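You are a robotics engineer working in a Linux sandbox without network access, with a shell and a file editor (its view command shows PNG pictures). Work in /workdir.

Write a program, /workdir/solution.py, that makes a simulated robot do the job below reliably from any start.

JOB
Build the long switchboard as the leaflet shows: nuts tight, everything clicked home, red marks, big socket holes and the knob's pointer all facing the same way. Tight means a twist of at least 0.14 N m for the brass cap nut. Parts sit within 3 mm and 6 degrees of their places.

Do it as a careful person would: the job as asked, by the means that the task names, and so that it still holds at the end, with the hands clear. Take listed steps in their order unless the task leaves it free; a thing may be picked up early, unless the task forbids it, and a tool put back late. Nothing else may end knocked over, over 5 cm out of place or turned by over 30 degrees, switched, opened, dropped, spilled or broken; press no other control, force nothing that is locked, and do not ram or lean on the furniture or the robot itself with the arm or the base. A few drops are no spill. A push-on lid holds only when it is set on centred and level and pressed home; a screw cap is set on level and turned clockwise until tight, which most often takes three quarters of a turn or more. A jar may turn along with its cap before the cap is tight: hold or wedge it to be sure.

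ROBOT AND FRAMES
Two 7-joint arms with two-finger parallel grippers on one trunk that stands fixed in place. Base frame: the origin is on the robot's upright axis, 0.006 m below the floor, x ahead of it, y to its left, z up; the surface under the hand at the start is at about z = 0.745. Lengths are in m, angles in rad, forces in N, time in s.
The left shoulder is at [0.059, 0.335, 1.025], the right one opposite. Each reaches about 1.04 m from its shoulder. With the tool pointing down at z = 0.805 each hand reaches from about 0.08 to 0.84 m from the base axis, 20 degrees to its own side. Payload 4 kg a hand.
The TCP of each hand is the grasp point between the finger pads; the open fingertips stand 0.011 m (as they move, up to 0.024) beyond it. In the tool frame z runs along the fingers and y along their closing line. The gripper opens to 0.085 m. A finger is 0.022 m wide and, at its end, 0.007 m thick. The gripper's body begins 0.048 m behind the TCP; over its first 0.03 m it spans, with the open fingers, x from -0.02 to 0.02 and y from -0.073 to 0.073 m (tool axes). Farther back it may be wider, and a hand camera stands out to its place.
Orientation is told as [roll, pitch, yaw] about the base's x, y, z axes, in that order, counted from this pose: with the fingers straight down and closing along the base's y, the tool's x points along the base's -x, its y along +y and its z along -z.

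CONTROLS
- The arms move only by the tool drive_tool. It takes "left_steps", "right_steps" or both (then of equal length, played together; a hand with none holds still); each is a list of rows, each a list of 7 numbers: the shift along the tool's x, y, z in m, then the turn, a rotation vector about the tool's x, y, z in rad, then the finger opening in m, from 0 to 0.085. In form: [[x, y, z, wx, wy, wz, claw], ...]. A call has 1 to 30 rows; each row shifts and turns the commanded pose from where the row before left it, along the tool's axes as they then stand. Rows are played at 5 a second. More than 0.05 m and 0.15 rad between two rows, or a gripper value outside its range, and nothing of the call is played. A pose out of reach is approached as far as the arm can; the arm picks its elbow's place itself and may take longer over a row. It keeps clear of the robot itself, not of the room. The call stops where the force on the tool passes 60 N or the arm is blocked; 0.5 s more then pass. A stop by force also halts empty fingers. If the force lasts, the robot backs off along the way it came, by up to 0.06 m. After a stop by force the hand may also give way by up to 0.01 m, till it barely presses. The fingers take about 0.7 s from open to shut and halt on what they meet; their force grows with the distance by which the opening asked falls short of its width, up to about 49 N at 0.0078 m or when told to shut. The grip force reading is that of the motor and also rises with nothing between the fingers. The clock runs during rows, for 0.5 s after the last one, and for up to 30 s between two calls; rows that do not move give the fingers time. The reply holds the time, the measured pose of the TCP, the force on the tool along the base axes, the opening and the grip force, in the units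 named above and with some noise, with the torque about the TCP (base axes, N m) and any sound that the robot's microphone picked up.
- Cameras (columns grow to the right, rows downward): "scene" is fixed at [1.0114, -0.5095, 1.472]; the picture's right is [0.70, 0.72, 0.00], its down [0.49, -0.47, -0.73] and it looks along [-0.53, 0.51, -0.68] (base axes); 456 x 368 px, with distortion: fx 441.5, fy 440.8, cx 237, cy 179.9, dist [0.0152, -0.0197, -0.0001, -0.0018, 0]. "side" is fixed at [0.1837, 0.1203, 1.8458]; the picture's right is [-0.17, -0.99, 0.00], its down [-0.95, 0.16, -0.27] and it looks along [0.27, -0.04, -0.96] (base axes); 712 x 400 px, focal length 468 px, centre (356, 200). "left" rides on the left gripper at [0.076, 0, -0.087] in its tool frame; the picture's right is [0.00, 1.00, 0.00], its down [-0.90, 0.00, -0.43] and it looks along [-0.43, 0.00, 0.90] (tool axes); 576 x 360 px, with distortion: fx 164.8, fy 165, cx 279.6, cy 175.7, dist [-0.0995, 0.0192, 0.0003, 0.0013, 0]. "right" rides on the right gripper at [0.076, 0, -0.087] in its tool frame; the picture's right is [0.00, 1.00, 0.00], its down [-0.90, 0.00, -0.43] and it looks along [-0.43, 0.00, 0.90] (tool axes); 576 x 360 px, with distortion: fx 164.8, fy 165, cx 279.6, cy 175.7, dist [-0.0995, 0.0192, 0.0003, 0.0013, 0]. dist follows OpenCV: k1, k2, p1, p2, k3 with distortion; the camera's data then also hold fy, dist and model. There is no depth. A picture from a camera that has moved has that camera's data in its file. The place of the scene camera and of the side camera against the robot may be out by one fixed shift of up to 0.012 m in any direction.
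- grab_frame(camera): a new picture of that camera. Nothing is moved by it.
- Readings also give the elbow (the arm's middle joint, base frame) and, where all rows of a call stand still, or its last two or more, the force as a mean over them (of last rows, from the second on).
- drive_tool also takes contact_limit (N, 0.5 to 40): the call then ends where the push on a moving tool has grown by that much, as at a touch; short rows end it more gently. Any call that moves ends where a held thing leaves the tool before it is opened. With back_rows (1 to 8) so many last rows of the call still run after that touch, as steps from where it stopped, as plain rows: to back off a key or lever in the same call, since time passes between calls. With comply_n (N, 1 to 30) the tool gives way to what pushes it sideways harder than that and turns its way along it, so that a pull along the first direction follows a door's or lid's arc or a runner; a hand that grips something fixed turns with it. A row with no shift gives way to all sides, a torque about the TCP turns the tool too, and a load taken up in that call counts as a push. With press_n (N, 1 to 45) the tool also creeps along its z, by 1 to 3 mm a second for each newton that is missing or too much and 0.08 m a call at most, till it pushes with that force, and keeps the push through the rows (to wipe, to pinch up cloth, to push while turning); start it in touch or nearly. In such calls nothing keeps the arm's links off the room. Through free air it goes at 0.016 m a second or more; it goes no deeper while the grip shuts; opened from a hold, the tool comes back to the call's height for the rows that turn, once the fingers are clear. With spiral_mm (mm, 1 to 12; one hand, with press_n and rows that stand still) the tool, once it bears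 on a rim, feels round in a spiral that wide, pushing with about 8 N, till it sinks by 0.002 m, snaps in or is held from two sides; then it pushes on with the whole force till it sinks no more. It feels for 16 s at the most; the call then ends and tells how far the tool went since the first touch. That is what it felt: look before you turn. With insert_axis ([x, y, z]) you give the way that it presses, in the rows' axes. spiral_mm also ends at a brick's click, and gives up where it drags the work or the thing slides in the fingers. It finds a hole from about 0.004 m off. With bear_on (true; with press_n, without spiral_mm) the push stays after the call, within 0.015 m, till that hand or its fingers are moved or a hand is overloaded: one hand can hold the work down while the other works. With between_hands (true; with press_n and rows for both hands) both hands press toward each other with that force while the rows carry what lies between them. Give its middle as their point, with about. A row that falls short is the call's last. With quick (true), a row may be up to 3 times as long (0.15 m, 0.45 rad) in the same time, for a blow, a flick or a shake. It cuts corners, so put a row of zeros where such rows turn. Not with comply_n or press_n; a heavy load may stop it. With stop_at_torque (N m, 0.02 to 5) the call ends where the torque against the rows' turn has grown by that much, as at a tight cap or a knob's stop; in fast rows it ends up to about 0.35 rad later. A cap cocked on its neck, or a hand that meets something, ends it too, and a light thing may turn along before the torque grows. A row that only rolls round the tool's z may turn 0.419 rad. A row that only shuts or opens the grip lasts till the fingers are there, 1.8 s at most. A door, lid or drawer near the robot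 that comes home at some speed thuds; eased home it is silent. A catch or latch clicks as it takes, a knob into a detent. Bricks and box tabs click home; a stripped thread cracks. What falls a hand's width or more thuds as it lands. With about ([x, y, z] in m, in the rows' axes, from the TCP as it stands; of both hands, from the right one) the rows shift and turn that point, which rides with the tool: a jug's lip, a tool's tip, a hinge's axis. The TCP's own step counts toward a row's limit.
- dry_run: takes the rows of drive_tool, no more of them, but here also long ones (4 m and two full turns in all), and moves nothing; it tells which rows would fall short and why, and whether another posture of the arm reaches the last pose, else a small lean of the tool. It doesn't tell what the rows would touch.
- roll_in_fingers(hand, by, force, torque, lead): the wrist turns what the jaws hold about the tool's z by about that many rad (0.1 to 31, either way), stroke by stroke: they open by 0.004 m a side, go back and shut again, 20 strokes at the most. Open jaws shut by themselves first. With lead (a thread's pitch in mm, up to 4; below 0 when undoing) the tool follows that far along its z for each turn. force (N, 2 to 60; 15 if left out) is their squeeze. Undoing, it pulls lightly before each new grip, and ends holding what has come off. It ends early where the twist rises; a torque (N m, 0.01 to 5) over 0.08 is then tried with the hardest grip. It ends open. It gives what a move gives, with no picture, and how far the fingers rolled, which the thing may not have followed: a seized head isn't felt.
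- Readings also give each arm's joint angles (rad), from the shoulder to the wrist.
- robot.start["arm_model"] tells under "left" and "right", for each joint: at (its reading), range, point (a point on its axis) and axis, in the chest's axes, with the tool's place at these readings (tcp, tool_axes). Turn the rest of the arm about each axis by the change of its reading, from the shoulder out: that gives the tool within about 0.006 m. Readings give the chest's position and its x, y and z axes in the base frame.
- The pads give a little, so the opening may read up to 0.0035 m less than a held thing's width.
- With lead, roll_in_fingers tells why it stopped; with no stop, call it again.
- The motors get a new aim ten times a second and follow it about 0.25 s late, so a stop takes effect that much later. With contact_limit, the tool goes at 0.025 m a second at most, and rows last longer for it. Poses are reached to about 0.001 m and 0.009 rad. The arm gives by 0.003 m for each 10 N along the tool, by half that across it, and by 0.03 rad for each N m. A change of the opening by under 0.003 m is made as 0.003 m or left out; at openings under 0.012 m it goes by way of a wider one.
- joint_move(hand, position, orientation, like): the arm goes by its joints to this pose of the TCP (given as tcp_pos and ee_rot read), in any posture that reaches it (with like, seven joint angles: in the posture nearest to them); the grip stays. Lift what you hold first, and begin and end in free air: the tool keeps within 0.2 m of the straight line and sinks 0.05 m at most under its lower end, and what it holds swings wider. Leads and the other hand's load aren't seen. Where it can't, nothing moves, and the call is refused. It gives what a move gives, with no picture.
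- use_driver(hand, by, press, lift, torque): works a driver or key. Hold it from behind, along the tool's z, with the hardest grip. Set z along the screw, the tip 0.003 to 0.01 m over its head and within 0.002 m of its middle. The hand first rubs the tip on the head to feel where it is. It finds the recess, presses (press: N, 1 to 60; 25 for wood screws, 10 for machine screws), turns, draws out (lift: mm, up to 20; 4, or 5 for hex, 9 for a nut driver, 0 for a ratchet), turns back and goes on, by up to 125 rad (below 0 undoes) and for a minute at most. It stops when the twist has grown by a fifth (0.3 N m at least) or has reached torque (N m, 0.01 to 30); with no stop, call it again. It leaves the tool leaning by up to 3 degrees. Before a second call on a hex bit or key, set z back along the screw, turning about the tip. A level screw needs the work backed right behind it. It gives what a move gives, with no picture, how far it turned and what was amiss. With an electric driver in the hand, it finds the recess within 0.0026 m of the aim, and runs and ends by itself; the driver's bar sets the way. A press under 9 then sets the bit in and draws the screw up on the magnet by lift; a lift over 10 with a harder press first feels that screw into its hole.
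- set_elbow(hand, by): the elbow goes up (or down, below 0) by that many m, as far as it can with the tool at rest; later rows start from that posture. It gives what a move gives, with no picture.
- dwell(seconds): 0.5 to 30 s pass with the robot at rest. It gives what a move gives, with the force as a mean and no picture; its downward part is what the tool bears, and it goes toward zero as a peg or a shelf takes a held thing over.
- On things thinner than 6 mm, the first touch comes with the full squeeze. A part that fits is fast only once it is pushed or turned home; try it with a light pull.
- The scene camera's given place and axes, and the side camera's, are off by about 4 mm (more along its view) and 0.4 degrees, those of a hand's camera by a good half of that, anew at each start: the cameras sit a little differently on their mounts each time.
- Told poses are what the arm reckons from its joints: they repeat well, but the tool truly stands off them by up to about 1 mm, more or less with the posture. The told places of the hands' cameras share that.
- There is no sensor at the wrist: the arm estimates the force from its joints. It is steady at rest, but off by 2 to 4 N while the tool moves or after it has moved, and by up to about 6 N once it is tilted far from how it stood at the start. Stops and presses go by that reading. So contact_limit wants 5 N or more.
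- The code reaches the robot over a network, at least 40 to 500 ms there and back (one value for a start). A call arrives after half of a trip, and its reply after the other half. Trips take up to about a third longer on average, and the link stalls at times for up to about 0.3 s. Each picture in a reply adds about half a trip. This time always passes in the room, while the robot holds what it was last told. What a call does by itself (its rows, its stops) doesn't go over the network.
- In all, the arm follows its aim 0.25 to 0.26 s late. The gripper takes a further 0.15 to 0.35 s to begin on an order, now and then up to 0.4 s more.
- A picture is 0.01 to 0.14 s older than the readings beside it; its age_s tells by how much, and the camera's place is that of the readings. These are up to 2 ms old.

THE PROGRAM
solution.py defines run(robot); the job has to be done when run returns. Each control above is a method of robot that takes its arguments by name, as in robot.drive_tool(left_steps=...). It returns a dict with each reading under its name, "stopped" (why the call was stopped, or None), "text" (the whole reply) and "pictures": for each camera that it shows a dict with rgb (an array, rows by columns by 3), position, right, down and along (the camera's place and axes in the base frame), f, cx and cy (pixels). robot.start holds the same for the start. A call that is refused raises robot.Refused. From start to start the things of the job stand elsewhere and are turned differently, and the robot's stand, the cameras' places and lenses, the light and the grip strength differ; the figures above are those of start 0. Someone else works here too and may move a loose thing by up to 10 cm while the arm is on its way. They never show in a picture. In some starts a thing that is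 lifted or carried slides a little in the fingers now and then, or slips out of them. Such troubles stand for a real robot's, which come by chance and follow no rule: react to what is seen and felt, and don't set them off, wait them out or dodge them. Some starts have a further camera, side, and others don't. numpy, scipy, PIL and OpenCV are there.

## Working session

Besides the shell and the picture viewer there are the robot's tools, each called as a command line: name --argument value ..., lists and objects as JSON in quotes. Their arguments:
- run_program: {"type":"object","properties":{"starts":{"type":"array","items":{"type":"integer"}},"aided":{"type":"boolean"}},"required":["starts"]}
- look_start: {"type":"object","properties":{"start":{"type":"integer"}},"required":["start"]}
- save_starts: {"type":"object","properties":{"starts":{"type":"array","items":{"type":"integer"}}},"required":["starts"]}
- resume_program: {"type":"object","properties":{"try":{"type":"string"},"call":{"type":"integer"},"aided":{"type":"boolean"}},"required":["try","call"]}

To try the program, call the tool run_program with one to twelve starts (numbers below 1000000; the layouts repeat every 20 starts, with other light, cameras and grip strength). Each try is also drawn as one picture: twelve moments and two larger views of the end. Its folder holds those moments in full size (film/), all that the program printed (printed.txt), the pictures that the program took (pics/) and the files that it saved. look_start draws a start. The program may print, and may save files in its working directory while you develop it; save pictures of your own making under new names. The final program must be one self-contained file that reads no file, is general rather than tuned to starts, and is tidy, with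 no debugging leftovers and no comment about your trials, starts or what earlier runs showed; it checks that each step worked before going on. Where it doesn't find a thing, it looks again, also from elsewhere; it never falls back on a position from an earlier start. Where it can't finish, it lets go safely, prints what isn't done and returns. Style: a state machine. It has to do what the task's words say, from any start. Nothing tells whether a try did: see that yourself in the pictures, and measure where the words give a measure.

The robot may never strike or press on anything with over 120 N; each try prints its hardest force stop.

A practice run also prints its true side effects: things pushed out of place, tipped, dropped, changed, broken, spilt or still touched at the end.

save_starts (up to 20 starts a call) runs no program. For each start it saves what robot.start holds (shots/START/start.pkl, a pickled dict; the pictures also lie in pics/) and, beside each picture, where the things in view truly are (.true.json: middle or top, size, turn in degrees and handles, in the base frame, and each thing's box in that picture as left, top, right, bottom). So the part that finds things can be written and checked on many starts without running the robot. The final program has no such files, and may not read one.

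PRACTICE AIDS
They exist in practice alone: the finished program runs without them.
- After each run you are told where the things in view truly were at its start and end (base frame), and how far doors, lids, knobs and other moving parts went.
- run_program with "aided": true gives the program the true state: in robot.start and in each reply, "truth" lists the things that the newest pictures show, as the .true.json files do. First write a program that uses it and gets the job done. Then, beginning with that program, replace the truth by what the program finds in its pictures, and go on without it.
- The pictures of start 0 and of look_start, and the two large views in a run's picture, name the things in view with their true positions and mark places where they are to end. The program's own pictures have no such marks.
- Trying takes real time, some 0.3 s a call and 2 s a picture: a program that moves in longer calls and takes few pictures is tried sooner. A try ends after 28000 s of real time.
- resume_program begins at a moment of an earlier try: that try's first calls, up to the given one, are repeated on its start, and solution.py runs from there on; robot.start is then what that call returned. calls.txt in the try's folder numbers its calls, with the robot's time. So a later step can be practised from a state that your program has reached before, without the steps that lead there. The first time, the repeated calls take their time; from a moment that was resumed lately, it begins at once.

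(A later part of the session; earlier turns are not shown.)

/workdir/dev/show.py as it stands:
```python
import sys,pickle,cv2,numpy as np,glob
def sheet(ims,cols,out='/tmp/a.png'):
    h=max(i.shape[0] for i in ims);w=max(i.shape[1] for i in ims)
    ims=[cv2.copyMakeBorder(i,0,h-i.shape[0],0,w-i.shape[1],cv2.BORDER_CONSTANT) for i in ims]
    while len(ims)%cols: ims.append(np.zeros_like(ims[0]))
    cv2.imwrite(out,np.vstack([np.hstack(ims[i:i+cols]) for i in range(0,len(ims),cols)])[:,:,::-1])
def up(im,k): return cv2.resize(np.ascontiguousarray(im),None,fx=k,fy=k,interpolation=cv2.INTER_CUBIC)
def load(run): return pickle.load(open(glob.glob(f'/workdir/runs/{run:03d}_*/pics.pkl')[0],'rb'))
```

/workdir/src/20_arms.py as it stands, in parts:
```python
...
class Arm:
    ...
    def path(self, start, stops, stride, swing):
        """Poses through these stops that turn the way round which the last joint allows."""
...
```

```bash
cd /workdir && ls runs/050_start251/pics | grep png | sed -n 60,135p | tr '\n' ' '; grep -n grab_frame runs/050_start251/calls.txt | awk '{print NR": "$0}' | sed -n 55,130p | tr '\n' ';'; sed -n 420,470p runs/050_start251/calls.txt | tr '\n' ';'; cat dev/off.py
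```

```text
1076_left.png 1077_right.png 1089_left.png 1090_right.png 1093_left.png 1094_right.png 1096_left.png 1097_right.png 1099_left.png 1100_right.png 1102_left.png 1103_right.png 1105_left.png 1106_right.png 1108_left.png 1109_right.png 1111_left.png 1112_right.png 1114_left.png 1115_right.png 1126_left.png 1127_right.png 1129_left.png 1130_right.png 1132_left.png 1133_right.png 1135_left.png 1136_right.png 1138_left.png 1139_right.png 113_left.png 1141_left.png 1142_right.png 1144_left.png 1145_right.png 1147_left.png 1148_right.png 1150_left.png 1151_right.png 1171_left.png 1172_right.png 1174_left.png 1175_right.png 1177_left.png 1178_right.png 1180_left.png 1181_right.png 1183_left.png 1184_right.png 1186_left.png 1187_right.png 1189_left.png 1190_right.png 1192_left.png 1193_right.png 1195_left.png 1196_right.png 1205_left.png 1208_left.png 1211_left.png 1219_left.png 1220_right.png 1222_left.png 1223_right.png 1225_left.png 1226_right.png 1228_left.png 1229_right.png 122_left.png 1231_left.png 1232_right.png 1234_left.png 1235_right.png 1237_left.png 1238_right.png 1240_left.png 55: 323:323 856.7 s grab_frame;56: 326:326 860.0 s grab_frame;57: 338:338 880.2 s grab_frame;58: 359:359 919.1 s grab_frame;59: 362:362 922.5 s grab_frame;60: 365:365 925.7 s grab_frame;61: 376:376 944.9 s grab_frame;62: 394:394 974.2 s grab_frame;63: 398:398 979.5 s grab_frame;64: 401:401 982.7 s grab_frame;65: 413:413 1001.9 s grab_frame;66: 432:432 1040.2 s grab_frame;67: 435:435 1044.0 s grab_frame;68: 438:438 1047.8 s grab_frame;69: 451:451 1072.0 s grab_frame;70: 463:463 1107.3 s grab_frame;71: 465:465 1109.2 s grab_frame;72: 470:470 1119.1 s grab_frame;73: 473:473 1122.5 s grab_frame;74: 476:476 1126.0 s grab_frame;75: 488:488 1144.8 s grab_frame;76: 491:491 1150.3 s grab_frame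;77: 493:493 1152.3 s grab_frame;78: 495:495 1154.3 s grab_frame;79: 497:497 1156.2 s grab_frame;80: 499:499 1158.7 s grab_frame;81: 501:501 1160.7 s grab_frame;82: 503:503 1163.4 s grab_frame;83: 505:505 1165.9 s grab_frame;84: 514:514 1188.5 s grab_frame;85: 516:516 1191.1 s grab_frame;86: 520:520 1198.7 s grab_frame;87: 523:523 1202.5 s grab_frame;88: 526:526 1205.9 s grab_frame;89: 538:538 1224.5 s grab_frame;90: 541:541 1230.0 s grab_frame;91: 543:543 1231.8 s grab_frame;92: 545:545 1234.6 s grab_frame;93: 547:547 1237.2 s grab_frame;94: 549:549 1240.0 s grab_frame;95: 551:551 1241.8 s grab_frame;96: 553:553 1243.7 s grab_frame;97: 555:555 1245.5 s grab_frame;98: 565:565 1268.7 s grab_frame;99: 567:567 1271.2 s grab_frame;100: 571:571 1279.1 s grab_frame;101: 575:575 1283.7 s grab_frame;102: 579:579 1288.4 s grab_frame;103: 592:592 1308.9 s grab_frame;104: 595:595 1314.2 s grab_frame;105: 597:597 1316.9 s grab_frame;106: 599:599 1319.7 s grab_frame;107: 601:601 1322.3 s grab_frame;108: 603:603 1325.0 s grab_frame;109: 605:605 1326.9 s grab_frame;110: 607:607 1329.0 s grab_frame;111: 609:609 1331.1 s grab_frame;112: 619:619 1355.9 s grab_frame;113: 621:621 1357.6 s grab_frame;114: 626:626 1367.7 s grab_frame;115: 630:630 1372.2 s grab_frame;116: 633:633 1375.8 s grab_frame;117: 646:646 1396.7 s grab_frame;118: 649:649 1402.1 s grab_frame;119: 651:651 1403.9 s grab_frame;120: 653:653 1406.2 s grab_frame;121: 655:655 1408.3 s grab_frame;122: 657:657 1411.0 s grab_frame;123: 659:659 1412.8 s grab_frame;124: 661:661 1415.0 s grab_frame;125: 663:663 1416.8 s grab_frame;126: 672:672 1438.1 s grab_frame;127: 674:674 1439.9 s grab_frame;128: 678:678 1447.5 s grab_frame;129: 682:682 1452.4 s grab_frame;130: 685:685 1455.8 s grab_frame;420 1018.6 s drive_tool;421 1020.6 s drive_tool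;422 1021.7 s drive_tool;423 1024.1 s drive_tool;424 1026.4 s drive_tool;425 1028.2 s drive_tool;426 1029.4 s drive_tool;427 1030.6 s drive_tool;428 1033.0 s drive_tool;429 1035.1 s drive_tool;430 1038.7 s drive_tool;431 1039.9 s drive_tool;432 1040.2 s grab_frame;433 1042.5 s drive_tool;434 1043.7 s drive_tool;435 1044.0 s grab_frame;436 1046.1 s drive_tool;437 1047.3 s drive_tool;438 1047.8 s grab_frame;439 1050.5 s dry_run;440 1052.4 s drive_tool;441 1053.6 s drive_tool;442 1054.8 s drive_tool;443 1057.6 s drive_tool;444 1058.8 s drive_tool;445 1060.7 s drive_tool;446 1062.3 s drive_tool;447 1063.7 s drive_tool;448 1069.1 s drive_tool;449 1070.5 s drive_tool;450 1071.7 s drive_tool;451 1072.0 s grab_frame;452 1073.8 s drive_tool;453 1075.0 s drive_tool;454 1076.6 s drive_tool;455 1079.5 s drive_tool;456 1089.5 s drive_tool;457 1097.0 s drive_tool;458 1098.6 s drive_tool;459 1100.6 s drive_tool;460 1101.8 s drive_tool;461 1103.1 s drive_tool;462 1107.0 s drive_tool;463 1107.3 s grab_frame;464 1108.9 s drive_tool;465 1109.2 s grab_frame;466 1111.5 s drive_tool;467 1114.6 s drive_tool;468 1117.6 s set_elbow;469 1118.8 s drive_tool;470 1119.1 s grab_frame;"""Offline access to a run: B(run, call) -> Builder at the last state change at or before that call; V(run,b,call) -> View."""
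import os,sys,pickle,time
os.environ['OPENBLAS_NUM_THREADS']='1'
import glob
open('/tmp/solh_%d.py'%os.getpid(),'w').write(''.join(open(f).read() for f in sorted(glob.glob('/workdir/src/*.py'))+['/workdir/dev/harness.py']))
sys.dont_write_bytecode=True; sys.path[:0]=['/tmp','/workdir/dev']
S=__import__('solh_%d'%os.getpid()); os.remove(S.__file__)
globals().update({k:v for k,v in vars(S).items() if not k.startswith('__')})
from show import sheet,up
from functools import lru_cache
events=lru_cache(4)(events); desc=S._desc
def B(run,n):
    class R0: start=pickle.load(open(f'/workdir/runs/{run}/start.pkl','rb'))
    b=Builder(R0); restore(b,run,[e for e in events(run) if e['e']=='state' and e['n']<=n][-1]); return b
def V(run,b,n0,count=1):
    out=[]
    E=[e for e in events(run) if e['e']=='view']; F=sorted(glob.glob(f"/workdir/runs/{run}/pics/*.png"),key=lambda f:int(os.path.basename(f).split('_')[0]))[-len(E):]
    for e,f in [(e,f) for e,f in zip(E,F) if e['n']>n0][:count]:
        v=View(b.rig.arms[HANDS.index(e['hand'])].camera,dict(e['pic'],rgb=cv2.imread(f)[...,::-1]),e['opening']); v.truth=e['truth']; v.n=e['n']; out.append(v)
    return out
def draw(crop,part,z=2,cut=24,text=''):
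    im=up(np.clip(crop.rgb*1.25,0,255).astype(np.uint8),z).copy()
    if part is not None:
        sm=part.shape.fine; p=np.float32(crop.eye.inverse(part.centre))[None]; R=np.float32(crop.eye.R.T@part.pose.R)[None]
        line=np.argmax(SIGHT_LINES@(-R[0].T@unit(p[0]))); u,v=crop.pixels(p,R,sm.edge_points)
        for a,b,w in zip(u[0],v[0],sm.lengths[line]):
            if w>0: im[min(int((b+.5)*z),len(im)-1),min(int((a+.5)*z),len(im)-1)]=(0,255,0)
        u,v=crop.pixels(p,R,np.float32(np.array([[0,0,0],[0,.012,0]])-part.shape.centre).T)
        cv2.circle(im,(int((u[0,1]+.5)*z),int((v[0,1]+.5)*z)),1,(0,120,255),-1)
    im=im[cut*z:-cut*z,cut*z:-cut*z].copy()
    for i,t in enumerate(text.split('|')): cv2.putText(im,t,(2,11+12*i),0,0.38,(255,255,0),1)
    return im
def picks(b,part):
    te=b.terrain(part)
    for h in part.shape.handles:
        for a in b.rig.arms:
            o=[(180-T.tilt,180-g[0].tool.tilt,float(a.strain(T)),min(x.cost+te.crowding(part.pose@x.tool,x) for x in g)) for R,_ in h.approaches(0) for g in [h.grasps(R)] for T in [part.pose@g[0].tool] if T.tilt>124]
            o=sorted(x for x in o if np.isfinite(x).all())
            if o: print(' w%.0f'%(h.width*1e3),a.name[0],' '.join('%.0f/%.0f:%.0f+%.0f'%x for x in sorted(o,key=lambda x:x[2]+x[3])[:5]))
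```

```bash
cd /workdir && cat > /tmp/m.py <<'E'
import cv2,glob,sys,numpy as np
run=sys.argv[1]; ns=sys.argv[2:]
ims=[]
for n in ns:
    f=glob.glob(f'/workdir/runs/{run}/pics/{int(n):03d}_*.png')[0]; im=cv2.imread(f); cv2.putText(im,f.split('/')[-1],(5,18),0,0.6,(0,255,255),2); ims.append(im)
while len(ims)%3: ims.append(0*ims[0])
cv2.imwrite('/tmp/a.png',np.vstack([np.hstack(ims[i:i+3]) for i in range(0,len(ims),3)]))
E
python3 /tmp/m.py 050_start251 432 438 451 463 465 470 473 476 488
```

```text
Traceback (most recent call last):
  File "/tmp/m.py", line 5, in <module>
    f=glob.glob(f'/workdir/runs/{run}/pics/{int(n):03d}_*.png')[0]; im=cv2.imread(f); cv2.putText(im,f.split('/')[-1],(5,18),0,0.6,(0,255,255),2); ims.append(im)
      ~~~~~~~~~~~~~~~~~~~~~~~~~~~~~~~~~~~~~~~~~~~~~~~~~~~~~~~~~^^^
IndexError: list index out of range
```

View /tmp/a.png

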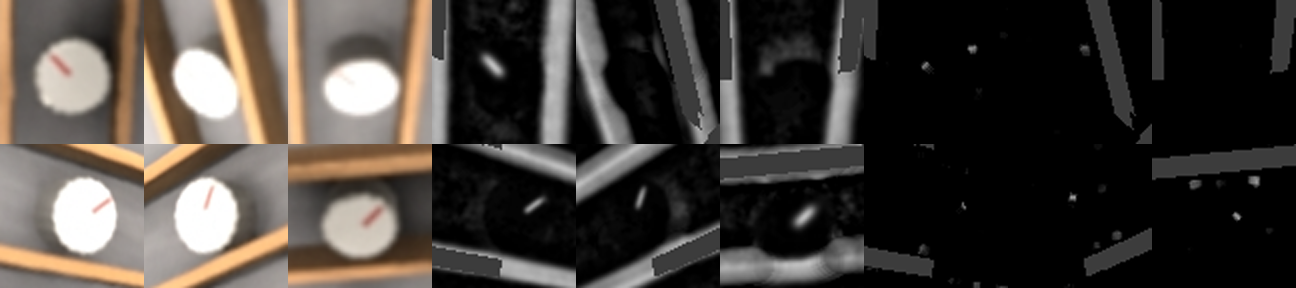

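```bash
cd /workdir && cat > dev/m.py <<'E'
"""m.py RUN idx... : sheet of hand pictures by order index"""
import cv2,glob,sys,os,numpy as np
run=sys.argv[1]; ns=sys.argv[2:]
F=sorted([f for f in glob.glob(f'/workdir/runs/{run}/pics/*.png') if f.endswith(('left.png','right.png'))],key=lambda f:int(os.path.basename(f).split('_')[0]))
ims=[]
for n in ns:
    f=F[int(n)]; im=cv2.imread(f); cv2.putText(im,n+' '+f.split('/')[-1],(5,18),0,0.6,(0,255,255),2); ims.append(im)
while len(ims)%3: ims.append(0*ims[0])
cv2.imwrite('/tmp/a.png',np.vstack([np.hstack(ims[i:i+3]) for i in range(0,len(ims),3)]))
E
python3 dev/m.py 050_start251 67 69 70 71 72 73 74 75 76
```

```text
(no output)
```

View /tmp/a.png

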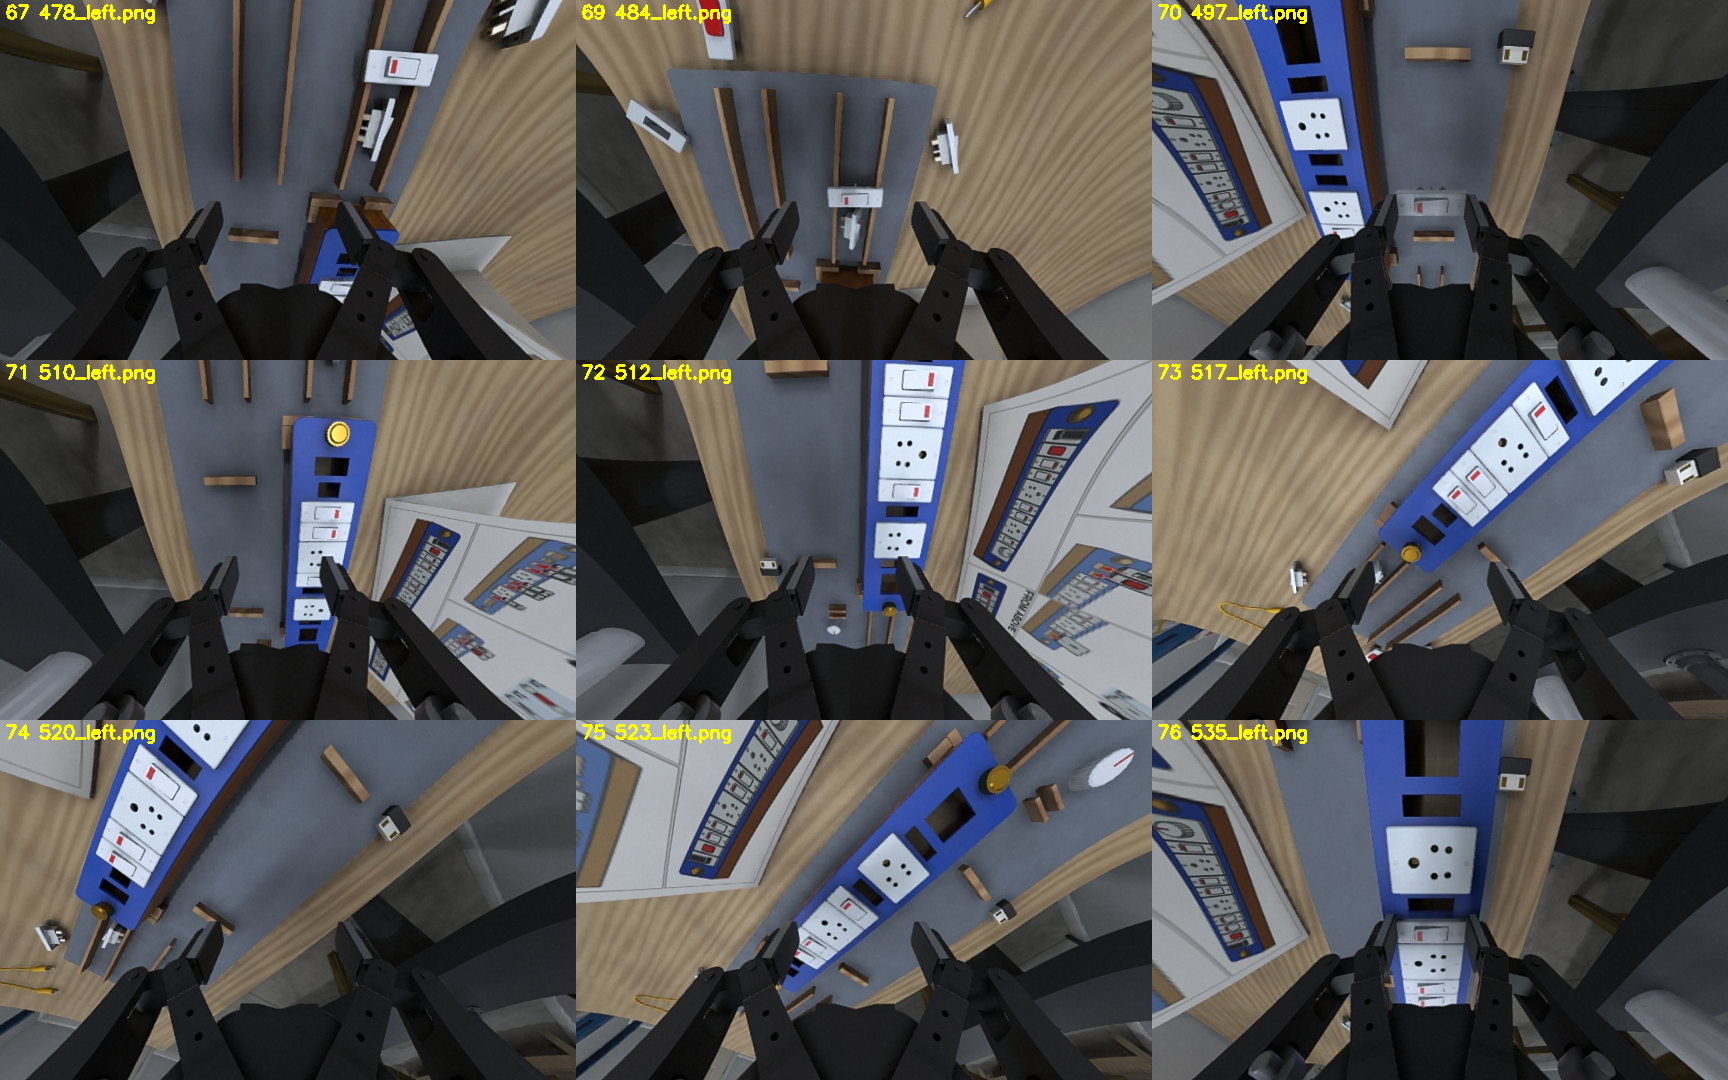

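```bash
cd /workdir && cat src/20_arms.py src/00_head.py
```

```text
# ---------------------------------------------------------------------------
# The arms
# ---------------------------------------------------------------------------

TABLE_HEIGHT = 0.745
TABLE_AHEAD = Pose([0.5, 0, TABLE_HEIGHT], spin(Z, -90))
AIM_TOLERANCE = (1.5 * MM, 1.0)
WINDING_LIMIT = 2.7
ACROSS_LIMIT = 0.27
REACH_RESERVE = 0.015
MOST_PRESS, GIVE_PER_NEWTON = 45, 0.58 * MM
FREE_LEFT, FREE_RIGHT = 0.8, 0.7
HAND_ROOM, ELBOW_ROOM = 0.12, 0.11
USUAL_POSTURE = [0.0, 0.35, 0.0, 1.75, 0.0, 1.05, 0.0]
LEFT_THE_TOOL = "left the tool"


class Setback(Exception):
    """A step did not work; the message says how."""


class Astray(Setback):
    """A part is not in the seat where it was left."""


def lean_of(R):
    """The level rotation vector that swings a tool from straight down to these axes."""
    axis = np.cross(-Z, R[..., 2])
    return unit(axis) * np.arctan2(np.linalg.norm(axis, axis=-1), -R[..., 2, 2])[..., None]


def heading_of(R):
    """The tool's turn about the upright once its lean is taken out."""
    return np.arctan2(-R[..., 1, 0] - R[..., 0, 1], R[..., 1, 1] - R[..., 0, 0])


def wrapped(angle):
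    return (angle + np.pi) % (2 * np.pi) - np.pi


def pointing_down(degrees, pitch=0.0):
    """Tool axes with this heading, pitched about the fingers' closing line."""
    return spin(Z, degrees) @ TOOL_DOWN @ spin(Y, pitch)


class Arm:
    """One arm: its readings, its camera and its moves."""

    def __init__(self, rig, name):
        self.rig, self.name = rig, name
        self.side = 1 if name == "left" else -1
        model = rig.readings["arm_model"][name]
        shoulder, elbow, wrist = np.array(model["point"])[1::2]
        self.shoulder = shoulder + rig.readings["chest position"]
        upper, fore, self.hand = np.linalg.norm(np.diff([shoulder, elbow, wrist, model["tcp"]], axis=0), axis=1)
        self.limbs = upper, fore
        folded = np.sqrt(upper ** 2 + fore ** 2 + 2 * upper * fore * np.cos(model["range"][3][1]))
        self.span = (folded + 0.02, upper + fore - 0.013)
        self.shunned = []
        self.camera = Camera(rig.readings["pictures"][name], self.pose)
        self.opening = WIDE_OPEN
        self.aim = self.pose

    def reading(self, key):
        return np.array(self.rig.readings[f"{self.name}_{key}"])

    @property
    def pose(self):
        return Pose(self.reading("tcp_pos"), Rotation.from_euler("xyz", self.reading("ee_rot")).as_matrix() @ TOOL_DOWN)

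    @property
    def width(self):
        return float(np.clip(self.reading("grip_width"), 0, WIDE_OPEN))

    @property
    def holding(self):
        return self.opening == 0 and self.width > 3 * MM

    def to_wrist(self, p, R):
        return p - self.hand * R[..., 2] - self.shoulder

    def room(self, points):
        """How far points lie short of the table's end on this arm's side, beyond which the room is not free."""
        return (FREE_LEFT if self.side > 0 else FREE_RIGHT) + self.side * self.rig.table.inverse(points)[..., 0]

    def hand_room(self, tools):
        return np.minimum(self.room(tools.p), self.room(tools.p - self.hand * tools.R[..., 2])) - HAND_ROOM

    def winding(self, p, R):
        """The heading at which the last joint stands mid-range, and how far this pose is from it."""
        reach = self.to_wrist(p, R)
        middle = np.arctan2(reach[..., 1], reach[..., 0]) + np.pi
        return middle, wrapped(heading_of(R) - middle)

    def strain(self, tools):
        """How awkward a pose, or each of a stack, is for this arm; infinite where it is out of reach."""
        reach = self.to_wrist(tools.p, tools.R)
        distance = np.linalg.norm(reach, axis=-1)
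        raised = np.linalg.norm(reach + 0.05 * Z, axis=-1)
        spare = np.minimum(np.minimum(distance, raised) - self.span[0], self.span[1] - np.maximum(distance, raised))
        wound = np.abs(self.winding(tools.p, tools.R)[1])
        across = -np.minimum(self.side * tools.p[..., 1], self.side * (reach + self.shoulder)[..., 1])
        elbow = sum(self.elbow_circle(tools)[:2])
        bend = np.sum(unit(np.cross(np.cross(Z, reach), self.shoulder + reach - elbow)) * tools.R[..., 2], -1)
        elbow_room = self.room(elbow) - 0.14 * ramp(bend, 0.25, 0.1)
        cost = ((np.arccos(np.clip(-tools.R[..., 2, 2], -1, 1)) / 0.45) ** 2 + 2 * ramp(spare, 0.04, 0)
                + 0.2 * wound + 5 * ramp(wound, 2, WINDING_LIMIT) + 3 * ramp(across, -0.2, ACROSS_LIMIT)
                + 6 * ramp(bend, 0.3, -0.2) + 6 * ramp(elbow_room, 0.2, ELBOW_ROOM) + 30 * (spare < 0))
        possible = ((spare > -REACH_RESERVE) & (wound < WINDING_LIMIT) & (across < ACROSS_LIMIT)
                    & (self.hand_room(tools) > 0) & (elbow_room > ELBOW_ROOM))
        for pose in self.shunned:
            possible &= (np.linalg.norm(tools.p - pose.p, axis=-1) > 0.05) | (np.sum(tools.R * pose.R, (-1, -2)) < 2.97)
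        return np.where(possible, cost, np.inf)

    def within_reach(self, tool):
        """A pose moved level until it is over the table and the arm reaches it with its upper arm leaning forward."""
        reach, (upper, fore) = self.to_wrist(tool.p, tool.R), self.limbs
        level = np.linalg.norm(reach[:2])
        least = max((fore + 0.06) ** 2 - (upper - reach[2]) ** 2, 0.2 ** 2)
        limits = np.sqrt(np.maximum(np.add(self.span, [0.01, 0]) ** 2 - reach[2] ** 2, least))
        tool = tool.shifted(reach * [1, 1, 0] * (np.clip(level, *limits) / level - 1))
        return tool.shifted(self.rig.table.R[:, 0] * self.side * max(-self.hand_room(tool), 0))

    def path(self, start, stops, stride, swing):
        """Poses through these stops that turn the way round which the last joint allows."""
        middle, wound = self.winding(start.p, start.R)
        joint = -self.side * self.reading("joint angles")[6] if start is self.aim else wound
        here = np.r_[start.p, lean_of(start.R), middle + joint + wrapped(wound - joint)]
        for stop in stops:
            way = np.r_[stop.p, lean_of(stop.R), sum(self.winding(stop.p, stop.R))] - here
            count = int(max(np.linalg.norm(way[:3]) / stride, (np.linalg.norm(way[3:6]) + abs(way[6])) / swing)) + 1
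            for _ in range(count):
                here = here + way / count
                yield Pose(here[:3], turn(here[3:6]) @ turn(Z * here[6]) @ TOOL_DOWN)

    def rows(self, stops, stride=0.045, swing=0.14):
        poses = [self.aim, *self.path(self.aim, stops, stride, swing)]
        steps = [last.inverse @ pose for last, pose in zip(poses, poses[1:])]
        return [[*map(float, step.p), *map(float, turn_vector(step.R)), self.opening] for step in steps]

    def elbow_circle(self, tools):
        """The circle on which the elbow can swing in each pose: its middle, its upward and its outward radius."""
        reach, (upper, fore) = self.to_wrist(tools.p, tools.R), self.limbs
        distance = np.linalg.norm(reach, axis=-1, keepdims=True)
        along = (upper ** 2 - fore ** 2 + distance ** 2) / (2 * distance)
        leftward = unit(np.cross(Z, reach)) * np.sqrt(np.maximum(upper ** 2 - along ** 2, 1e-4))
        return self.shoulder + along * unit(reach), np.cross(unit(reach), leftward), self.side * leftward

    def swivel(self):
        middle, upward, outward = self.elbow_circle(self.pose)
        return np.arctan2(*np.array([outward, upward]) @ (self.reading("elbow") - middle))

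    def raise_elbow(self):
        """Bring the elbow back up where it has drifted far aside or toward the table's end."""
        if not -0.7 < self.swivel() < 0.12 + 0.58 * ramp(self.room(self.reading("elbow")), ELBOW_ROOM, 0.25):
            self.rig.call("set_elbow", hand=self.name, by=0.3)
            self.aim = self.pose

    def rise_clear(self):
        self.go(self.within_reach(self.pose.shifted(Z * max(TABLE_HEIGHT + 0.16 - self.pose.p[2], 0))), exact=False)

    def untangle(self):
        """Bring an arm whose shoulder or wrist has wound round and bends the wrong way back to its usual posture."""
        joints = self.reading("joint angles")
        if np.any((joints[[1, 5]] < 0) & (np.abs(joints[[2, 4]]) > 1.5)):
            place = [0.48, 0.28 * self.side, TABLE_HEIGHT + 0.25]
            self.rise_clear()
            self.go(self.within_reach(Pose(place, self.pose.R)), exact=False)
            with suppress(Setback):
                self.rig.call("joint_move", hand=self.name, position=place, orientation=[0, 0, np.pi],
                              like=USUAL_POSTURE)
            self.aim = self.pose

    def stage_toward(self, goal):
        """The farthest pose on the way to a goal up to which the elbow stays clear, however it drifts."""
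        self.raise_elbow()
        if np.less(self.aim.gap(goal), (0.04, 10)).all():
            return goal
        poses = list(self.path(self.aim, [goal], 0.03, 0.13))[:-1] + [goal]
        shift, degrees = self.aim.gap(poses[0])
        drift = (2 * shift + np.radians(degrees) / 2) * np.arange(1, len(poses) + 1)
        swivels = self.swivel() + np.outer(np.linspace(-1, 1, 9), drift)[..., None]
        middle, upward, outward = self.elbow_circle(stacked(poses))
        elbows = middle + np.cos(swivels) * upward + np.sin(swivels) * outward
        clear = np.all((self.room(elbows) > ELBOW_ROOM) & (elbows[..., 2] > self.rig.table.p[2] + 0.15), 0)
        return poses[max(np.argmin(np.r_[clear[:28], False]) - 1, 0)]

    def first_out_of_reach(self, stops):
        """The first pose on the way through these stops that the robot says it would not reach, or None."""
        self.raise_elbow()
        for stride, swing in ((0.15, 0.5), (0.3, 1.0), (1.0, 2.0)):
            rows = self.rows(stops, stride, swing)
            if len(rows) <= 30:
                break
        try:
            answer = self.rig.robot.dry_run(**{f"{self.name}_steps": rows})["text"]
        except self.rig.robot.Refused:
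            return None
        short = re.search(r"fall short: row (\d+)", answer)
        return short and list(self.path(self.aim, stops, stride, swing))[int(short[1]) - 1]

    def rest(self, count):
        return [[0.0] * 6 + [self.opening]] * count

    def follow(self, rows):
        """Keep track of the commanded pose, which the next rows start from, with the readings as a check."""
        for row in rows:
            self.aim = self.aim @ Pose(row[:3], turn(row[3:6]))
        pose = self.pose
        astray = self.rig.readings["stopped"] or np.greater(pose.gap(self.aim), AIM_TOLERANCE).any()
        trust = 1.0 if astray else 0.3 if np.any(rows, 0)[:6].any() else 0.0
        self.aim = self.aim.toward(pose, trust)

    def drive(self, rows, **options):
        return self.rig.drive({self: rows}, **options)

    def go(self, *stops, **options):
        for stop in stops:
            if np.greater(self.aim.gap(stop), (0.1 * MM, 0.1)).any():
                self.rig.go({self: stop}, **options)

    def feel(self, goal, stride=3 * MM, force=6.0):
        """Creep toward a pose; tells whether a touch stopped the tool."""
        if self.drive(self.rows([goal], stride, 0.03), contact_limit=force)["stopped"]:
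            return True
        self.aim = goal
        return False

    def press(self, force, way=-Z, **options):
        """Push one way and keep pushing; what exceeds the robot's own press is added by driving deeper."""
        axis = (unit(way) @ self.pose.R).tolist()
        self.drive(self.rest(5), press_n=min(force, MOST_PRESS), insert_axis=axis, **options)
        if force > MOST_PRESS and not self.rig.readings["stopped"]:
            self.drive(self.rows([self.aim.shifted(way * (force - MOST_PRESS) * GIVE_PER_NEWTON)], MM) + self.rest(2))

    def ease(self, force, way=-Z):
        """Take back a push, which leaves the commanded pose beyond the tool unless a stop ended it."""
        if not self.rig.readings["stopped"]:
            self.drive(self.rows([self.aim.shifted(-way * force * GIVE_PER_NEWTON)], 0.008) + self.rest(1))
        self.aim = self.pose

    def grip(self, opening):
        if opening != self.opening:
            self.opening = float(opening)
            self.drive(self.rest(3))

    def look(self):
        picture = self.rig.robot.grab_frame(camera=self.name)["pictures"][self.name]
        return View(self.camera, picture, self.width)


class Rig:
    """The robot with its two arms and its newest readings; the table's frame has its x along the table."""

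    def __init__(self, robot):
        self.robot = robot
        self.readings = robot.start
        self.clicks = 0
        self.table = TABLE_AHEAD
        self.arms = [Arm(self, name) for name in HANDS]

    def call(self, control, **arguments):
        try:
            self.readings = getattr(self.robot, control)(**arguments)
        except self.robot.Refused as refusal:
            raise Setback(f"{control} was refused: {refusal}") from None
        self.clicks += "snap" in str(self.readings.get("heard"))
        return self.readings

    def drive(self, rows, **options):
        """Play rows for one arm or both, as many as one call takes."""
        count = min(max(map(len, rows.values())), 30)
        rows = {arm: (own + arm.rest(count))[:count] for arm, own in rows.items()}
        holding = any(arm.holding for arm in rows)
        self.call("drive_tool", **{f"{arm.name}_steps": own for arm, own in rows.items()}, **options)
        for arm in self.arms:
            arm.follow(rows.get(arm, arm.rest(1)))
        if holding and LEFT_THE_TOOL in str(self.readings["stopped"]):
            raise Setback("it slipped out of the fingers")
        return self.readings

    def go(self, goals, quick=False, exact=True):
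        """Move one arm or both through free air, stage by stage, and make sure that they got there."""
        pace, misses = dict(stride=0.08, swing=0.26) if quick else {}, 0
        while goals:
            stages = {arm: arm.stage_toward(goal) for arm, goal in goals.items()}
            rows = {arm: arm.rows([stage], **pace) + arm.rest(1) for arm, stage in stages.items()}
            stopped = self.drive(rows, quick=quick)["stopped"]
            if stopped and LEFT_THE_TOOL not in stopped:
                raise Setback(stopped)
            short = [arm for arm, stage in stages.items() if np.greater(arm.pose.gap(stage), AIM_TOLERANCE).any()]
            misses += bool(short)
            if misses == 4:
                short[0].shunned.append(goals[short[0]])
                raise Setback("a pose was out of reach")
            goals = {arm: goal for arm, goal in goals.items() if (exact if arm in short else stages[arm] is not goal)}


"""Builds the long switchboard with two arms and their hand cameras."""
import re
from contextlib import suppress
from dataclasses import dataclass, replace
from enum import Enum, auto
from functools import cached_property, lru_cache
from itertools import product

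import cv2
import numpy as np
from scipy import ndimage
from scipy.optimize import linear_sum_assignment
from scipy.spatial.transform import Rotation

cv2.setNumThreads(1)

MM = 0.001
HANDS = ("left", "right")
X, Y, Z = np.eye(3)


# ---------------------------------------------------------------------------
# Geometry
# ---------------------------------------------------------------------------

def ramp(values, zero, one):
    return np.clip((values - zero) / (one - zero), 0, 1)


def turn(vector):
    """Rotation matrix (or matrices) of a rotation vector in rad."""
    return Rotation.from_rotvec(vector).as_matrix()


def spin(axis, degrees):
    """Rotation matrix about a unit axis."""
    return turn(np.asarray(axis) * np.radians(degrees))


def turn_vector(matrix):
    return Rotation.from_matrix(matrix).as_rotvec()


def unit(vector):
    vector = np.asarray(vector)
    return vector / np.maximum(np.linalg.norm(vector, axis=-1, keepdims=True), 1e-12)


def degrees_between(a, b):
    return float(np.degrees(np.arccos(np.clip(unit(a) @ unit(b), -1, 1))))


class Pose:
    """A rigid placement: origin p and axes R (columns); on the left of @ it may also be a stack of them."""

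    def __init__(self, p=(0, 0, 0), R=None):
        self.p = np.array(p, float)
        self.R = np.eye(3) if R is None else np.array(R, float)

    def __matmul__(self, other):
        return Pose(self.p + self.R @ other.p, self.R @ other.R)

    def __call__(self, points):
        return np.asarray(points) @ self.R.T + self.p

    @property
    def inverse(self):
        return Pose(-self.R.T @ self.p, self.R.T)

    @property
    def tilt(self):
        return degrees_between(self.R[:, 2], Z)

    def shifted(self, by):
        return Pose(self.p + by, self.R)

    def nudged(self, step):
        """Shifted by step[:3] and turned by step[3:6], both in the outer frame."""
        return Pose(self.p + step[:3], turn(step[3:6]) @ self.R)

    def toward(self, other, share):
        return self.nudged(share * np.r_[other.p - self.p, turn_vector(other.R @ self.R.T)])

    def gap(self, other):
        """Distance in m and angle in degrees to another pose."""
        return (float(np.linalg.norm(self.p - other.p)),
                float(np.degrees(np.linalg.norm(turn_vector(self.R.T @ other.R)))))


def stacked(poses):
    return Pose([pose.p for pose in poses], [pose.R for pose in poses])
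```

```bash
cd /workdir && cat src/55_grasps.py; sed -n 1,104p src/30_board.py
```

```text
# ---------------------------------------------------------------------------
# Choosing grasps and ways
# ---------------------------------------------------------------------------

MOST_LEAN, PITCH_STEP = 56, 7.5
SKEWS = (0, -12, 12, -24, 24)
HOVER = 0.025
PAD_SPOTS = np.array(list(product((0, -6, 6), (-3, 0, 2, 3.7, 6, 8.5))))
FINGER_GAPS = ((5 * MM, 0.0), (2.5 * MM, 3.0))

# How near the hand may come to things: (pads or rest of the hand, mm beside, mm above, cost of coming nearer)
MARGINS = [(0, 0, 0.5, np.inf), (1, 3, 1, np.inf), (0, 1, 1.5, 4), (0, 2, 2.2, 2), (0, 4, 2.8, 1), (1, 10, 7, 3)]

# For fitting a part: how far the tool may be pitched against it, and from how high (mm) it may slide into its seat
FITTING = dict(plate=(53, 6), nut=(0, 0), knob=(23, 1), carrier=(23, 2), **dict.fromkeys(CUTOUT_SIZE, (23, 6.5)))

# How many degrees short of standing upright, and of lying on its side, a part may be let go and still settle there
SETTLING = dict(switch=(6, 30), lamp=(8, 32), holder=(10, 30), socket=(22, 32), fan=(25, 25), knob=(30, 15),
                nut=(22, 15), carrier=(3, 15))


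def backed_off(tool, by=HOVER):
    return tool.shifted(-by * tool.R[:, 2])


def equivalent_seats(seat, kind):
    return [seat @ Pose(R=spin(Z, degrees)) for degrees in range(0, 360, SYMMETRY.get(kind, 360))]


@dataclass
class Grasp:
    """The tool's pose in a part's frame, the width held, and the opening before and after."""
    tool: Pose
    width: float
    opening: float
    cost: float


class Handle:
    """Two opposite faces of a part."""

    def __init__(self, shape, solids, axis, for_fitting, cost=0):
        skin = np.vstack([solid.skin(1.0) for solid in solids])
        faces = [skin[(skin[:, 3:6] @ way > 0.999) & (skin[:, :3] @ way > np.max(skin[:, :3] @ way) - 0.5)]
                 for way in (axis, -axis)]
        first, second = (face[:, :3].mean(0) * shape.size for face in faces)
        self.axis, self.for_fitting, self.cost = axis, for_fitting, cost
        self.centre, self.width = (first + second) / 2, float((first - second) @ axis)
        self.faces = [((face[:, :3] * shape.size - self.centre) / MM, face[:, 7]) for face in faces]
        around = shape.cloud - self.centre
        beyond = (np.abs(around @ axis) - self.width / 2) / MM
        self.in_the_way = around[(beyond > 0.4) & (beyond < 25)][::3] / MM

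    @lru_cache(None)
    def approaches(self, skew):
        """The tool's axes for every way to close on these faces, each with its holding costs."""
        ahead = X if self.axis[2] else -Z
        axes = [spin(self.axis, degrees) @ axes_along(ahead, side * self.axis) @ spin(X, skew)
                for degrees in np.arange(0, 360, PITCH_STEP) for side in (1, -1)]
        return [(R, costs) for R in axes for costs in [self.holding_costs(R)] if costs.min() < np.inf]

    def holding_costs(self, R):
        """How poor the hold is with the fingertips at each of PAD_SPOTS."""
        offset, depth = PAD_SPOTS.T[..., None]
        hold = 1
        for points, areas in self.faces:
            x, _, z = (points @ R).T
            inside_pad = 5 - np.hypot(np.maximum(np.abs(x - offset) - 6, 0), np.maximum(z - depth + 5, 0))
            hold = np.minimum(hold, ramp(inside_pad, 0, 4) @ areas / min(0.6 * areas.sum(), 60))
        x, _, z = (self.in_the_way @ R).T
        possible = (hold > 0.15) & ~np.any((np.abs(x - offset) < 12.5) & (z < depth + 1), 1)
        costs = -7 * np.log(np.maximum(hold, 0.1)) + np.abs(PAD_SPOTS - [0, 3.7]) @ [0.12, 0.1] + self.cost
        return np.where(possible, costs, np.inf)

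    def grazing_costs(self, R, ups, floors):
        """How near the hand comes to level ground, for each of PAD_SPOTS and each way up of the part."""
        up = ups @ R
        tools = (ups @ self.centre - floors - up[:, 2] * fingertip(self.width)) / MM + PAD_SPOTS @ up[:, ::2].T
        lows = [tools + np.min(cloud @ up.T, 0) / MM for cloud in hand_clouds(self.width, self.width)]
        return sum(np.where(lows[piece] < above, penalty, 0) for piece, _, above, penalty in MARGINS)

    def grasps(self, R):
        """The grasps with these tool axes; where they meet the faces askew, the fingers open wider."""
        skew = abs(R[:, 2] @ self.axis)
        return [Grasp(Pose(self.centre + R @ [offset, 0, depth] * MM - R[:, 2] * fingertip(self.width), R),
                      self.width, min(self.width + 2 * gap + 0.04 * round(skew, 2), WIDE_OPEN),
                      cost + extra + 30 * skew)
                for (offset, depth), cost in zip(PAD_SPOTS, self.holding_costs(R)) if cost < np.inf
                for gap, extra in FINGER_GAPS]


class Terrain:
    """The heights of everything that a hand must keep clear of."""

    def __init__(self, bench, height):
        self.bench = bench
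        self.widened = {beside: cv2.dilate(height, round_window(2 * beside + 1)) for _, beside, _, _ in MARGINS}

    def headroom(self, points, beside):
        """By how many mm all these points lie above whatever is within so many mm beside them."""
        points = self.bench.local(points)
        return float(np.min(points[..., 2] - self.widened[beside][cells_under(points)]))

    def crowding(self, tool, grasp, margins=MARGINS):
        """The cost of the hand's nearness to things in a grasp and on its way in."""
        clouds, cost = [tool(cloud) for cloud in hand_clouds(grasp.width, grasp.opening)], 0
        for back, (piece, beside, above, penalty) in product((0, HOVER / 2), margins):
            if self.headroom(clouds[piece] - back * tool.R[:, 2], beside) < above:
                cost += penalty / (2 if back else 1)
                if cost == np.inf:
                    break
        return cost

    def lift_needed(self, tool, cloud):
        """How far a pose must be raised for these points of the hand and its load to travel safely."""
        return max(0.0, (16 - self.headroom(tool(cloud), 10)) * MM)

    def route(self, arm, goal, cloud):
        """Stops that lead up, across at the lowest safe height, and down to a goal."""
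        level = [Pose([*pose.p[:2], max(arm.aim.p[2], goal.p[2])], pose.R) for pose in (arm.aim, goal)]
        lift = max(self.lift_needed(pose, cloud) for pose in arm.path(level[0], level, 0.015, 0.15))
        return [arm.within_reach(pose.shifted(Z * lift)) for pose in level] + [goal]

    def free_spots(self):
        """Places on the bare board with room to set a part down, each with a cost for its tightness."""
        room = cv2.distanceTransform(np.uint8(self.widened[0] == BOARD_TOP), cv2.DIST_L2, 5)
        spots = np.array([(x, y, BOARD_TOP) for x in range(-360, 361, 60) for y in (-155, -125, -95)])
        return [(self.bench.world(spot), 3 * ramp(free, 60, 30))
                for spot, free in zip(spots, room[cells_under(spots)]) if free > 30]


@dataclass
class Plan:
    """One pick and place: straight into the part's seat, or to a spot where it can be taken better."""
    arm: Arm
    part: Part
    grasp: Grasp
    goal: Pose
    fits: bool
    cost: float

    @property
    def pick(self):
        return self.part.pose @ self.grasp.tool

    @property
    def place(self):
        return self.goal @ self.grasp.tool


class Planner:
    """Finds the cheapest next move of a part toward its seat; fee is the cost of setting it down on the way."""

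    def __init__(self, arms, terrain, part, seat, fee):
        self.arms, self.terrain, self.part, self.fee = arms, terrain, part, fee
        self.seats = equivalent_seats(seat, part.kind)
        self.most_pitch, self.slide = FITTING[part.kind]

    def best(self):
        plan = self.search(self.sketches([], [0]), None)
        if self.part.kind in RESTS and (plan is None or plan.cost > self.fee):
            spots = self.terrain.free_spots()
            plan = self.search(self.sketches(spots, [0]), plan) or self.search(self.sketches(spots, SKEWS), None)
        return plan

    def fitting_cost(self, handle, R):
        pitch = degrees_between(R[:, 2], -Z)
        square = handle.for_fitting and abs(R[:, 2] @ handle.axis) < 0.01
        return (pitch / 12) ** 2 if square and pitch < self.most_pitch + 0.1 else np.inf

    def releases(self):
        """Attitudes to let go in: upright, nearly so, on its side, nearly so, and as it lies now."""
        shape, up = self.part.shape, self.part.pose.R[2]
        hinges = [handle.axis for handle in shape.handles if handle.for_fitting] if shape.kind in ROUND else [Y]
        hinge = min(hinges, key=lambda axis: abs(up @ axis))
        hinge = hinge if np.cross(up, Z) @ hinge > 0 else -hinge
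        lying, (to_stand, to_lie) = RESTS[shape.kind][1], SETTLING[shape.kind]
        tilts = [0, to_stand] * int(up[2] < 0.85) + [lying, lying + to_lie] * int(up[2] < -0.2)
        as_it_lies = self.terrain.bench.box.R.T @ self.part.pose.R if tilts else np.eye(3)
        return np.array([spin(hinge, tilt) for tilt in tilts] + [as_it_lies])

    def stopovers(self, releases, spots):
        shape = self.part.shape
        for release, degrees, (spot, _) in product(releases, range(0, 360, 30), spots):
            R = self.terrain.bench.box.R @ spin(Z, degrees) @ release
            yield Pose(spot - R @ shape.centre * [1, 1, 0] - Z * np.min(shape.corners @ R[2]), R)

    def sketches(self, spots, skews):
        """Ways to hold the part and places to take it, with a rough cost of all the moves that it then needs."""
        releases = self.releases() if spots else np.zeros((0, 3, 3))
        goals = self.seats + list(self.stopovers(releases, spots))
        poses, ups = stacked([self.part.pose] + goals), releases[:, 2]
        floors, holds, tables = np.min(self.part.shape.corners @ ups.T, 0), [], []
        for handle, skew in product(self.part.shape.handles, skews):
            for R, holding in handle.approaches(skew):
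                fitting = self.fitting_cost(handle, R)
                if spots or fitting < np.inf:
                    tools = poses @ Pose(handle.centre - R[:, 2] * 0.017, R)
                    leaning = np.where(-tools.R[:, 2, 2] < np.cos(np.radians(MOST_LEAN)), np.inf, 0)
                    grazing = handle.grazing_costs(R, ups, floors)
                    holds += [(arm, handle, R) for arm in self.arms]
                    tables += [(np.float32(arm.strain(tools) + leaning), [fitting], holding, grazing)
                               for arm in self.arms]
        strains, fitting, holding, grazing = map(np.array, zip(*tables))
        picking, seating, passing = np.split(strains, [1, 1 + len(self.seats)], 1)
        seating += fitting
        if spots:
            passing += self.outlook(passing.reshape(len(holds), len(ups), -1, len(spots)), seating.min(1),
                                    holding, grazing, [tightness for _, tightness in spots]).ravel()
        upright = self.part.pose.tilt < 35 or self.part.kind not in RESTS
        costs = picking + np.hstack([seating + (0 if upright else np.inf), passing])
        return sorted([(costs[row, column], *holds[row], goals[column], column < len(self.seats))
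                       for row in np.flatnonzero(costs.min(1) < np.inf)
                       for column in np.argsort(costs[row])[:40].tolist()], key=lambda sketch: sketch[0])

    def outlook(self, strains, seating, holding, grazing, tightness):
        """The cost of stopping over in each attitude, turn and spot, with the up to three moves that follow."""
        nearly = np.arange(grazing.shape[2]) % 2
        carrying = holding + seating[:, None]
        for _ in range(3):
            onward = np.min(strains + np.min(grazing + carrying[..., None], 1)[..., None, None], 0)
            costs = onward[np.arange(len(nearly)) - nearly] + 2 * nearly[:, None, None] + tightness + self.fee
            placing = np.min(strains + costs, (2, 3))
            carrying = np.minimum(carrying, holding + np.min(grazing + placing[:, None], 2))
        return costs

    def search(self, sketches, best):
        """The cheapest plan once the hold and the room for the hand are counted in."""
        bound, known = best.cost if best else np.inf, {}
        for rough_cost, arm, handle, R, goal, fits in sketches:
            if rough_cost >= bound:
                break
            key = (handle, R.tobytes())
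            if key not in known:
                known[key] = [(grasp.cost + self.terrain.crowding(self.part.pose @ grasp.tool, grasp), grasp)
                              for grasp in handle.grasps(R) if rough_cost + grasp.cost < bound]
            for cost, grasp in known[key]:
                if rough_cost + cost < bound:
                    place = (goal @ grasp.tool).shifted(Z * self.slide * MM * fits)
                    cost += rough_cost + self.terrain.crowding(place, grasp, MARGINS[:2] if fits else MARGINS)
                    if cost < bound:
                        best, bound = Plan(arm, self.part, grasp, goal, fits, cost), cost - 0.3
        return best


# ---------------------------------------------------------------------------
# The plate and the box: x runs to the robot's right, y away from it; sizes in mm before scaling
# ---------------------------------------------------------------------------

PLATE_SIZE = (354, 76.6)
PLATE_THICKNESS = 3
STUD_X = 163
SLOTS = [("holder", -135), ("lamp", -112.5), ("switch", -90), ("switch", -67.5), ("socket", -33.75),
         ("switch", 0), ("switch", 22.5), ("socket", 56.25), ("switch", 90), ("fan", 123.75)]
CUTOUT_SIZE = dict(holder=(16.4, 32.4), lamp=(15, 21.8), switch=(12, 34.5), socket=(31.6, 34.6), fan=(36.5, 29.7))

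PLATE_RIM = rectangle_outline(np.zeros(3), PLATE_SIZE, PLATE_THICKNESS, corner=8, pitch=4)
CUTOUTS = [rectangle_outline(X * x, CUTOUT_SIZE[kind], PLATE_THICKNESS, True, pitch=3) for kind, x in SLOTS]
STUD_HOLES = [circle_outline(X * STUD_X * side, 5.1, PLATE_THICKNESS, True) for side in (-1, 1)]
PLATE_EDGES = sum(CUTOUTS + STUD_HOLES, PLATE_RIM)

BOX_EDGES = rectangle_outline(np.zeros(3), (351, 73.6), 46, pitch=4) + rectangle_outline(
    np.zeros(3), (314.6, 58), 30, True, pitch=4)

# How far a pose may be off before it is fitted to pictures: shifts in m, then turns in rad
SIDEWAYS = [0.003, 0.003, 1e-6, 1e-6, 1e-6, 0.01]
SLIGHTLY = [0.003] * 3 + [1e-6, 1e-6, 0.01]
ANYHOW = [0.004] * 3 + [0.004, 0.004, 0.03]
WIDELY = [0.012] * 3 + [0.012, 0.012, 0.09]

# The share of the plate's edges that a fit must match to be believed at all, and to end the search
FAIR_SHARE, CLEAR_SHARE = 0.35, 0.5


def scaled(pose, scale):
    """A pose that also scales what it places."""
    return Pose(pose.p, pose.R * scale)


def spot_plate(view, plane):
    """A rough pose of the plate from its blue patch, or None where it cannot lie in this plane."""
    rgb = view.rgb.astype(np.float32)
    blue = (rgb[..., 2] > 1.7 * rgb[..., 0] + 8) & (rgb[..., 2] > 1.3 * rgb[..., 1]) & (view.clear > 0)
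    patches = cv2.findContours(cv2.morphologyEx(blue.astype(np.uint8), cv2.MORPH_CLOSE, np.ones((3, 3))),
                               cv2.RETR_EXTERNAL, cv2.CHAIN_APPROX_NONE)[0]
    for patch in sorted(patches, key=cv2.contourArea, reverse=True)[:4]:
        points = view.on_plane(patch[:, 0], plane)[:, :2].astype(np.float32)
        corners = cv2.boxPoints(cv2.minAreaRect(points))
        short, long = sorted(np.diff(corners[:3], axis=0), key=np.linalg.norm)
        if np.allclose(np.linalg.norm([long, short], axis=1) / MM / PLATE_SIZE, 1, atol=0.17):
            along = unit([*long, 0]) * np.sign(long[0])
            return plane @ Pose([*corners.mean(0), 0], np.column_stack([along, np.cross(Z, along), Z]))
    return None


def plate_on_table(views):
    """A rough pose of the plate on its battens that these views agree on, or None."""
    guesses = list(filter(None, (spot_plate(view, TABLE_AHEAD.shifted(Z * 0.028)) for view in views)))
    return Pose(np.median(stacked(guesses).p, 0), guesses[-1].R) if guesses else None


def seeing(views, pose, outline, share=0.2):
    return [view for view in views if view.shows(view.project(pose(outline.points))).mean() > share]


def calibrate(views, plate, scale, outline, reaches):
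    """Fit the plate's pose, the kit's scale and the cameras' seats on the hands to many views.

    Each arm may also stand a little aside from where it reckons to be.
    """
    cameras = list(dict.fromkeys(view.camera for view in views))
    of_plate, of_camera = [0.01] * 3 + [0.001, 0.001, 0.02, 0.03], [0.003] * 3 + [0.005] * 3 + [0.001] * 2

    def place(view):
        def to_camera(x):
            step = x[7:].reshape(len(cameras), -1)[cameras.index(view.camera)]
            return (view.tool.shifted([*step[6:], 0]) @ view.camera.mount.nudged(step)).inverse

        return lambda x: to_camera(x) @ scaled(plate.nudged(x), scale + x[6])

    sights = [Sight(view, outline, BLUE, place(view)) for view in seeing(views, plate, outline)]
    fit = fit_outlines(sights, of_plate + of_camera * len(cameras), reaches)
    for camera, step in zip(cameras, fit.unknowns[7:].reshape(len(cameras), -1)):
        camera.mount = camera.mount.nudged(step)
    for view in views:
        vars(view).pop("clear", None)
    return plate.nudged(fit.unknowns), scale + fit.unknowns[6], fit


def refit(views, pose, scale, edges, spread, reaches=(4, 3, 2, 1.5)):
    """A pose fitted anew to pairs of an outline and its colour, with the fit's quality."""
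    def place(view):
        to_camera = view.eye.inverse
        return lambda x: to_camera @ scaled(pose.nudged(x), scale)

    fit = fit_outlines([Sight(view, outline, colour, place(view)) for view in views for outline, colour in edges],
                       spread, reaches)
    return pose.nudged(fit.unknowns), fit


def likeliest_plate(views, guesses, scale, edges):
    """The best fit to these edges of the plate that any of the guesses leads to, also when it is slid along."""
    rough = [refit(views, guess @ Pose(X * slide * MM), scale, [(PLATE_RIM, BLUE)], WIDELY, (10, 8, 6, 3, 2))[0]
             for guess in guesses if guess for slide in (0, -15, 15, -30, 30)]
    fits = [refit(views, pose, scale, [(edges, BLUE)], ANYHOW) for pose in rough]
    best, _ = max(fits, key=lambda fit: fit[1].matched * fit[1].share ** 2)
    return refit(views, best, scale, [(edges, BLUE)], ANYHOW)
```

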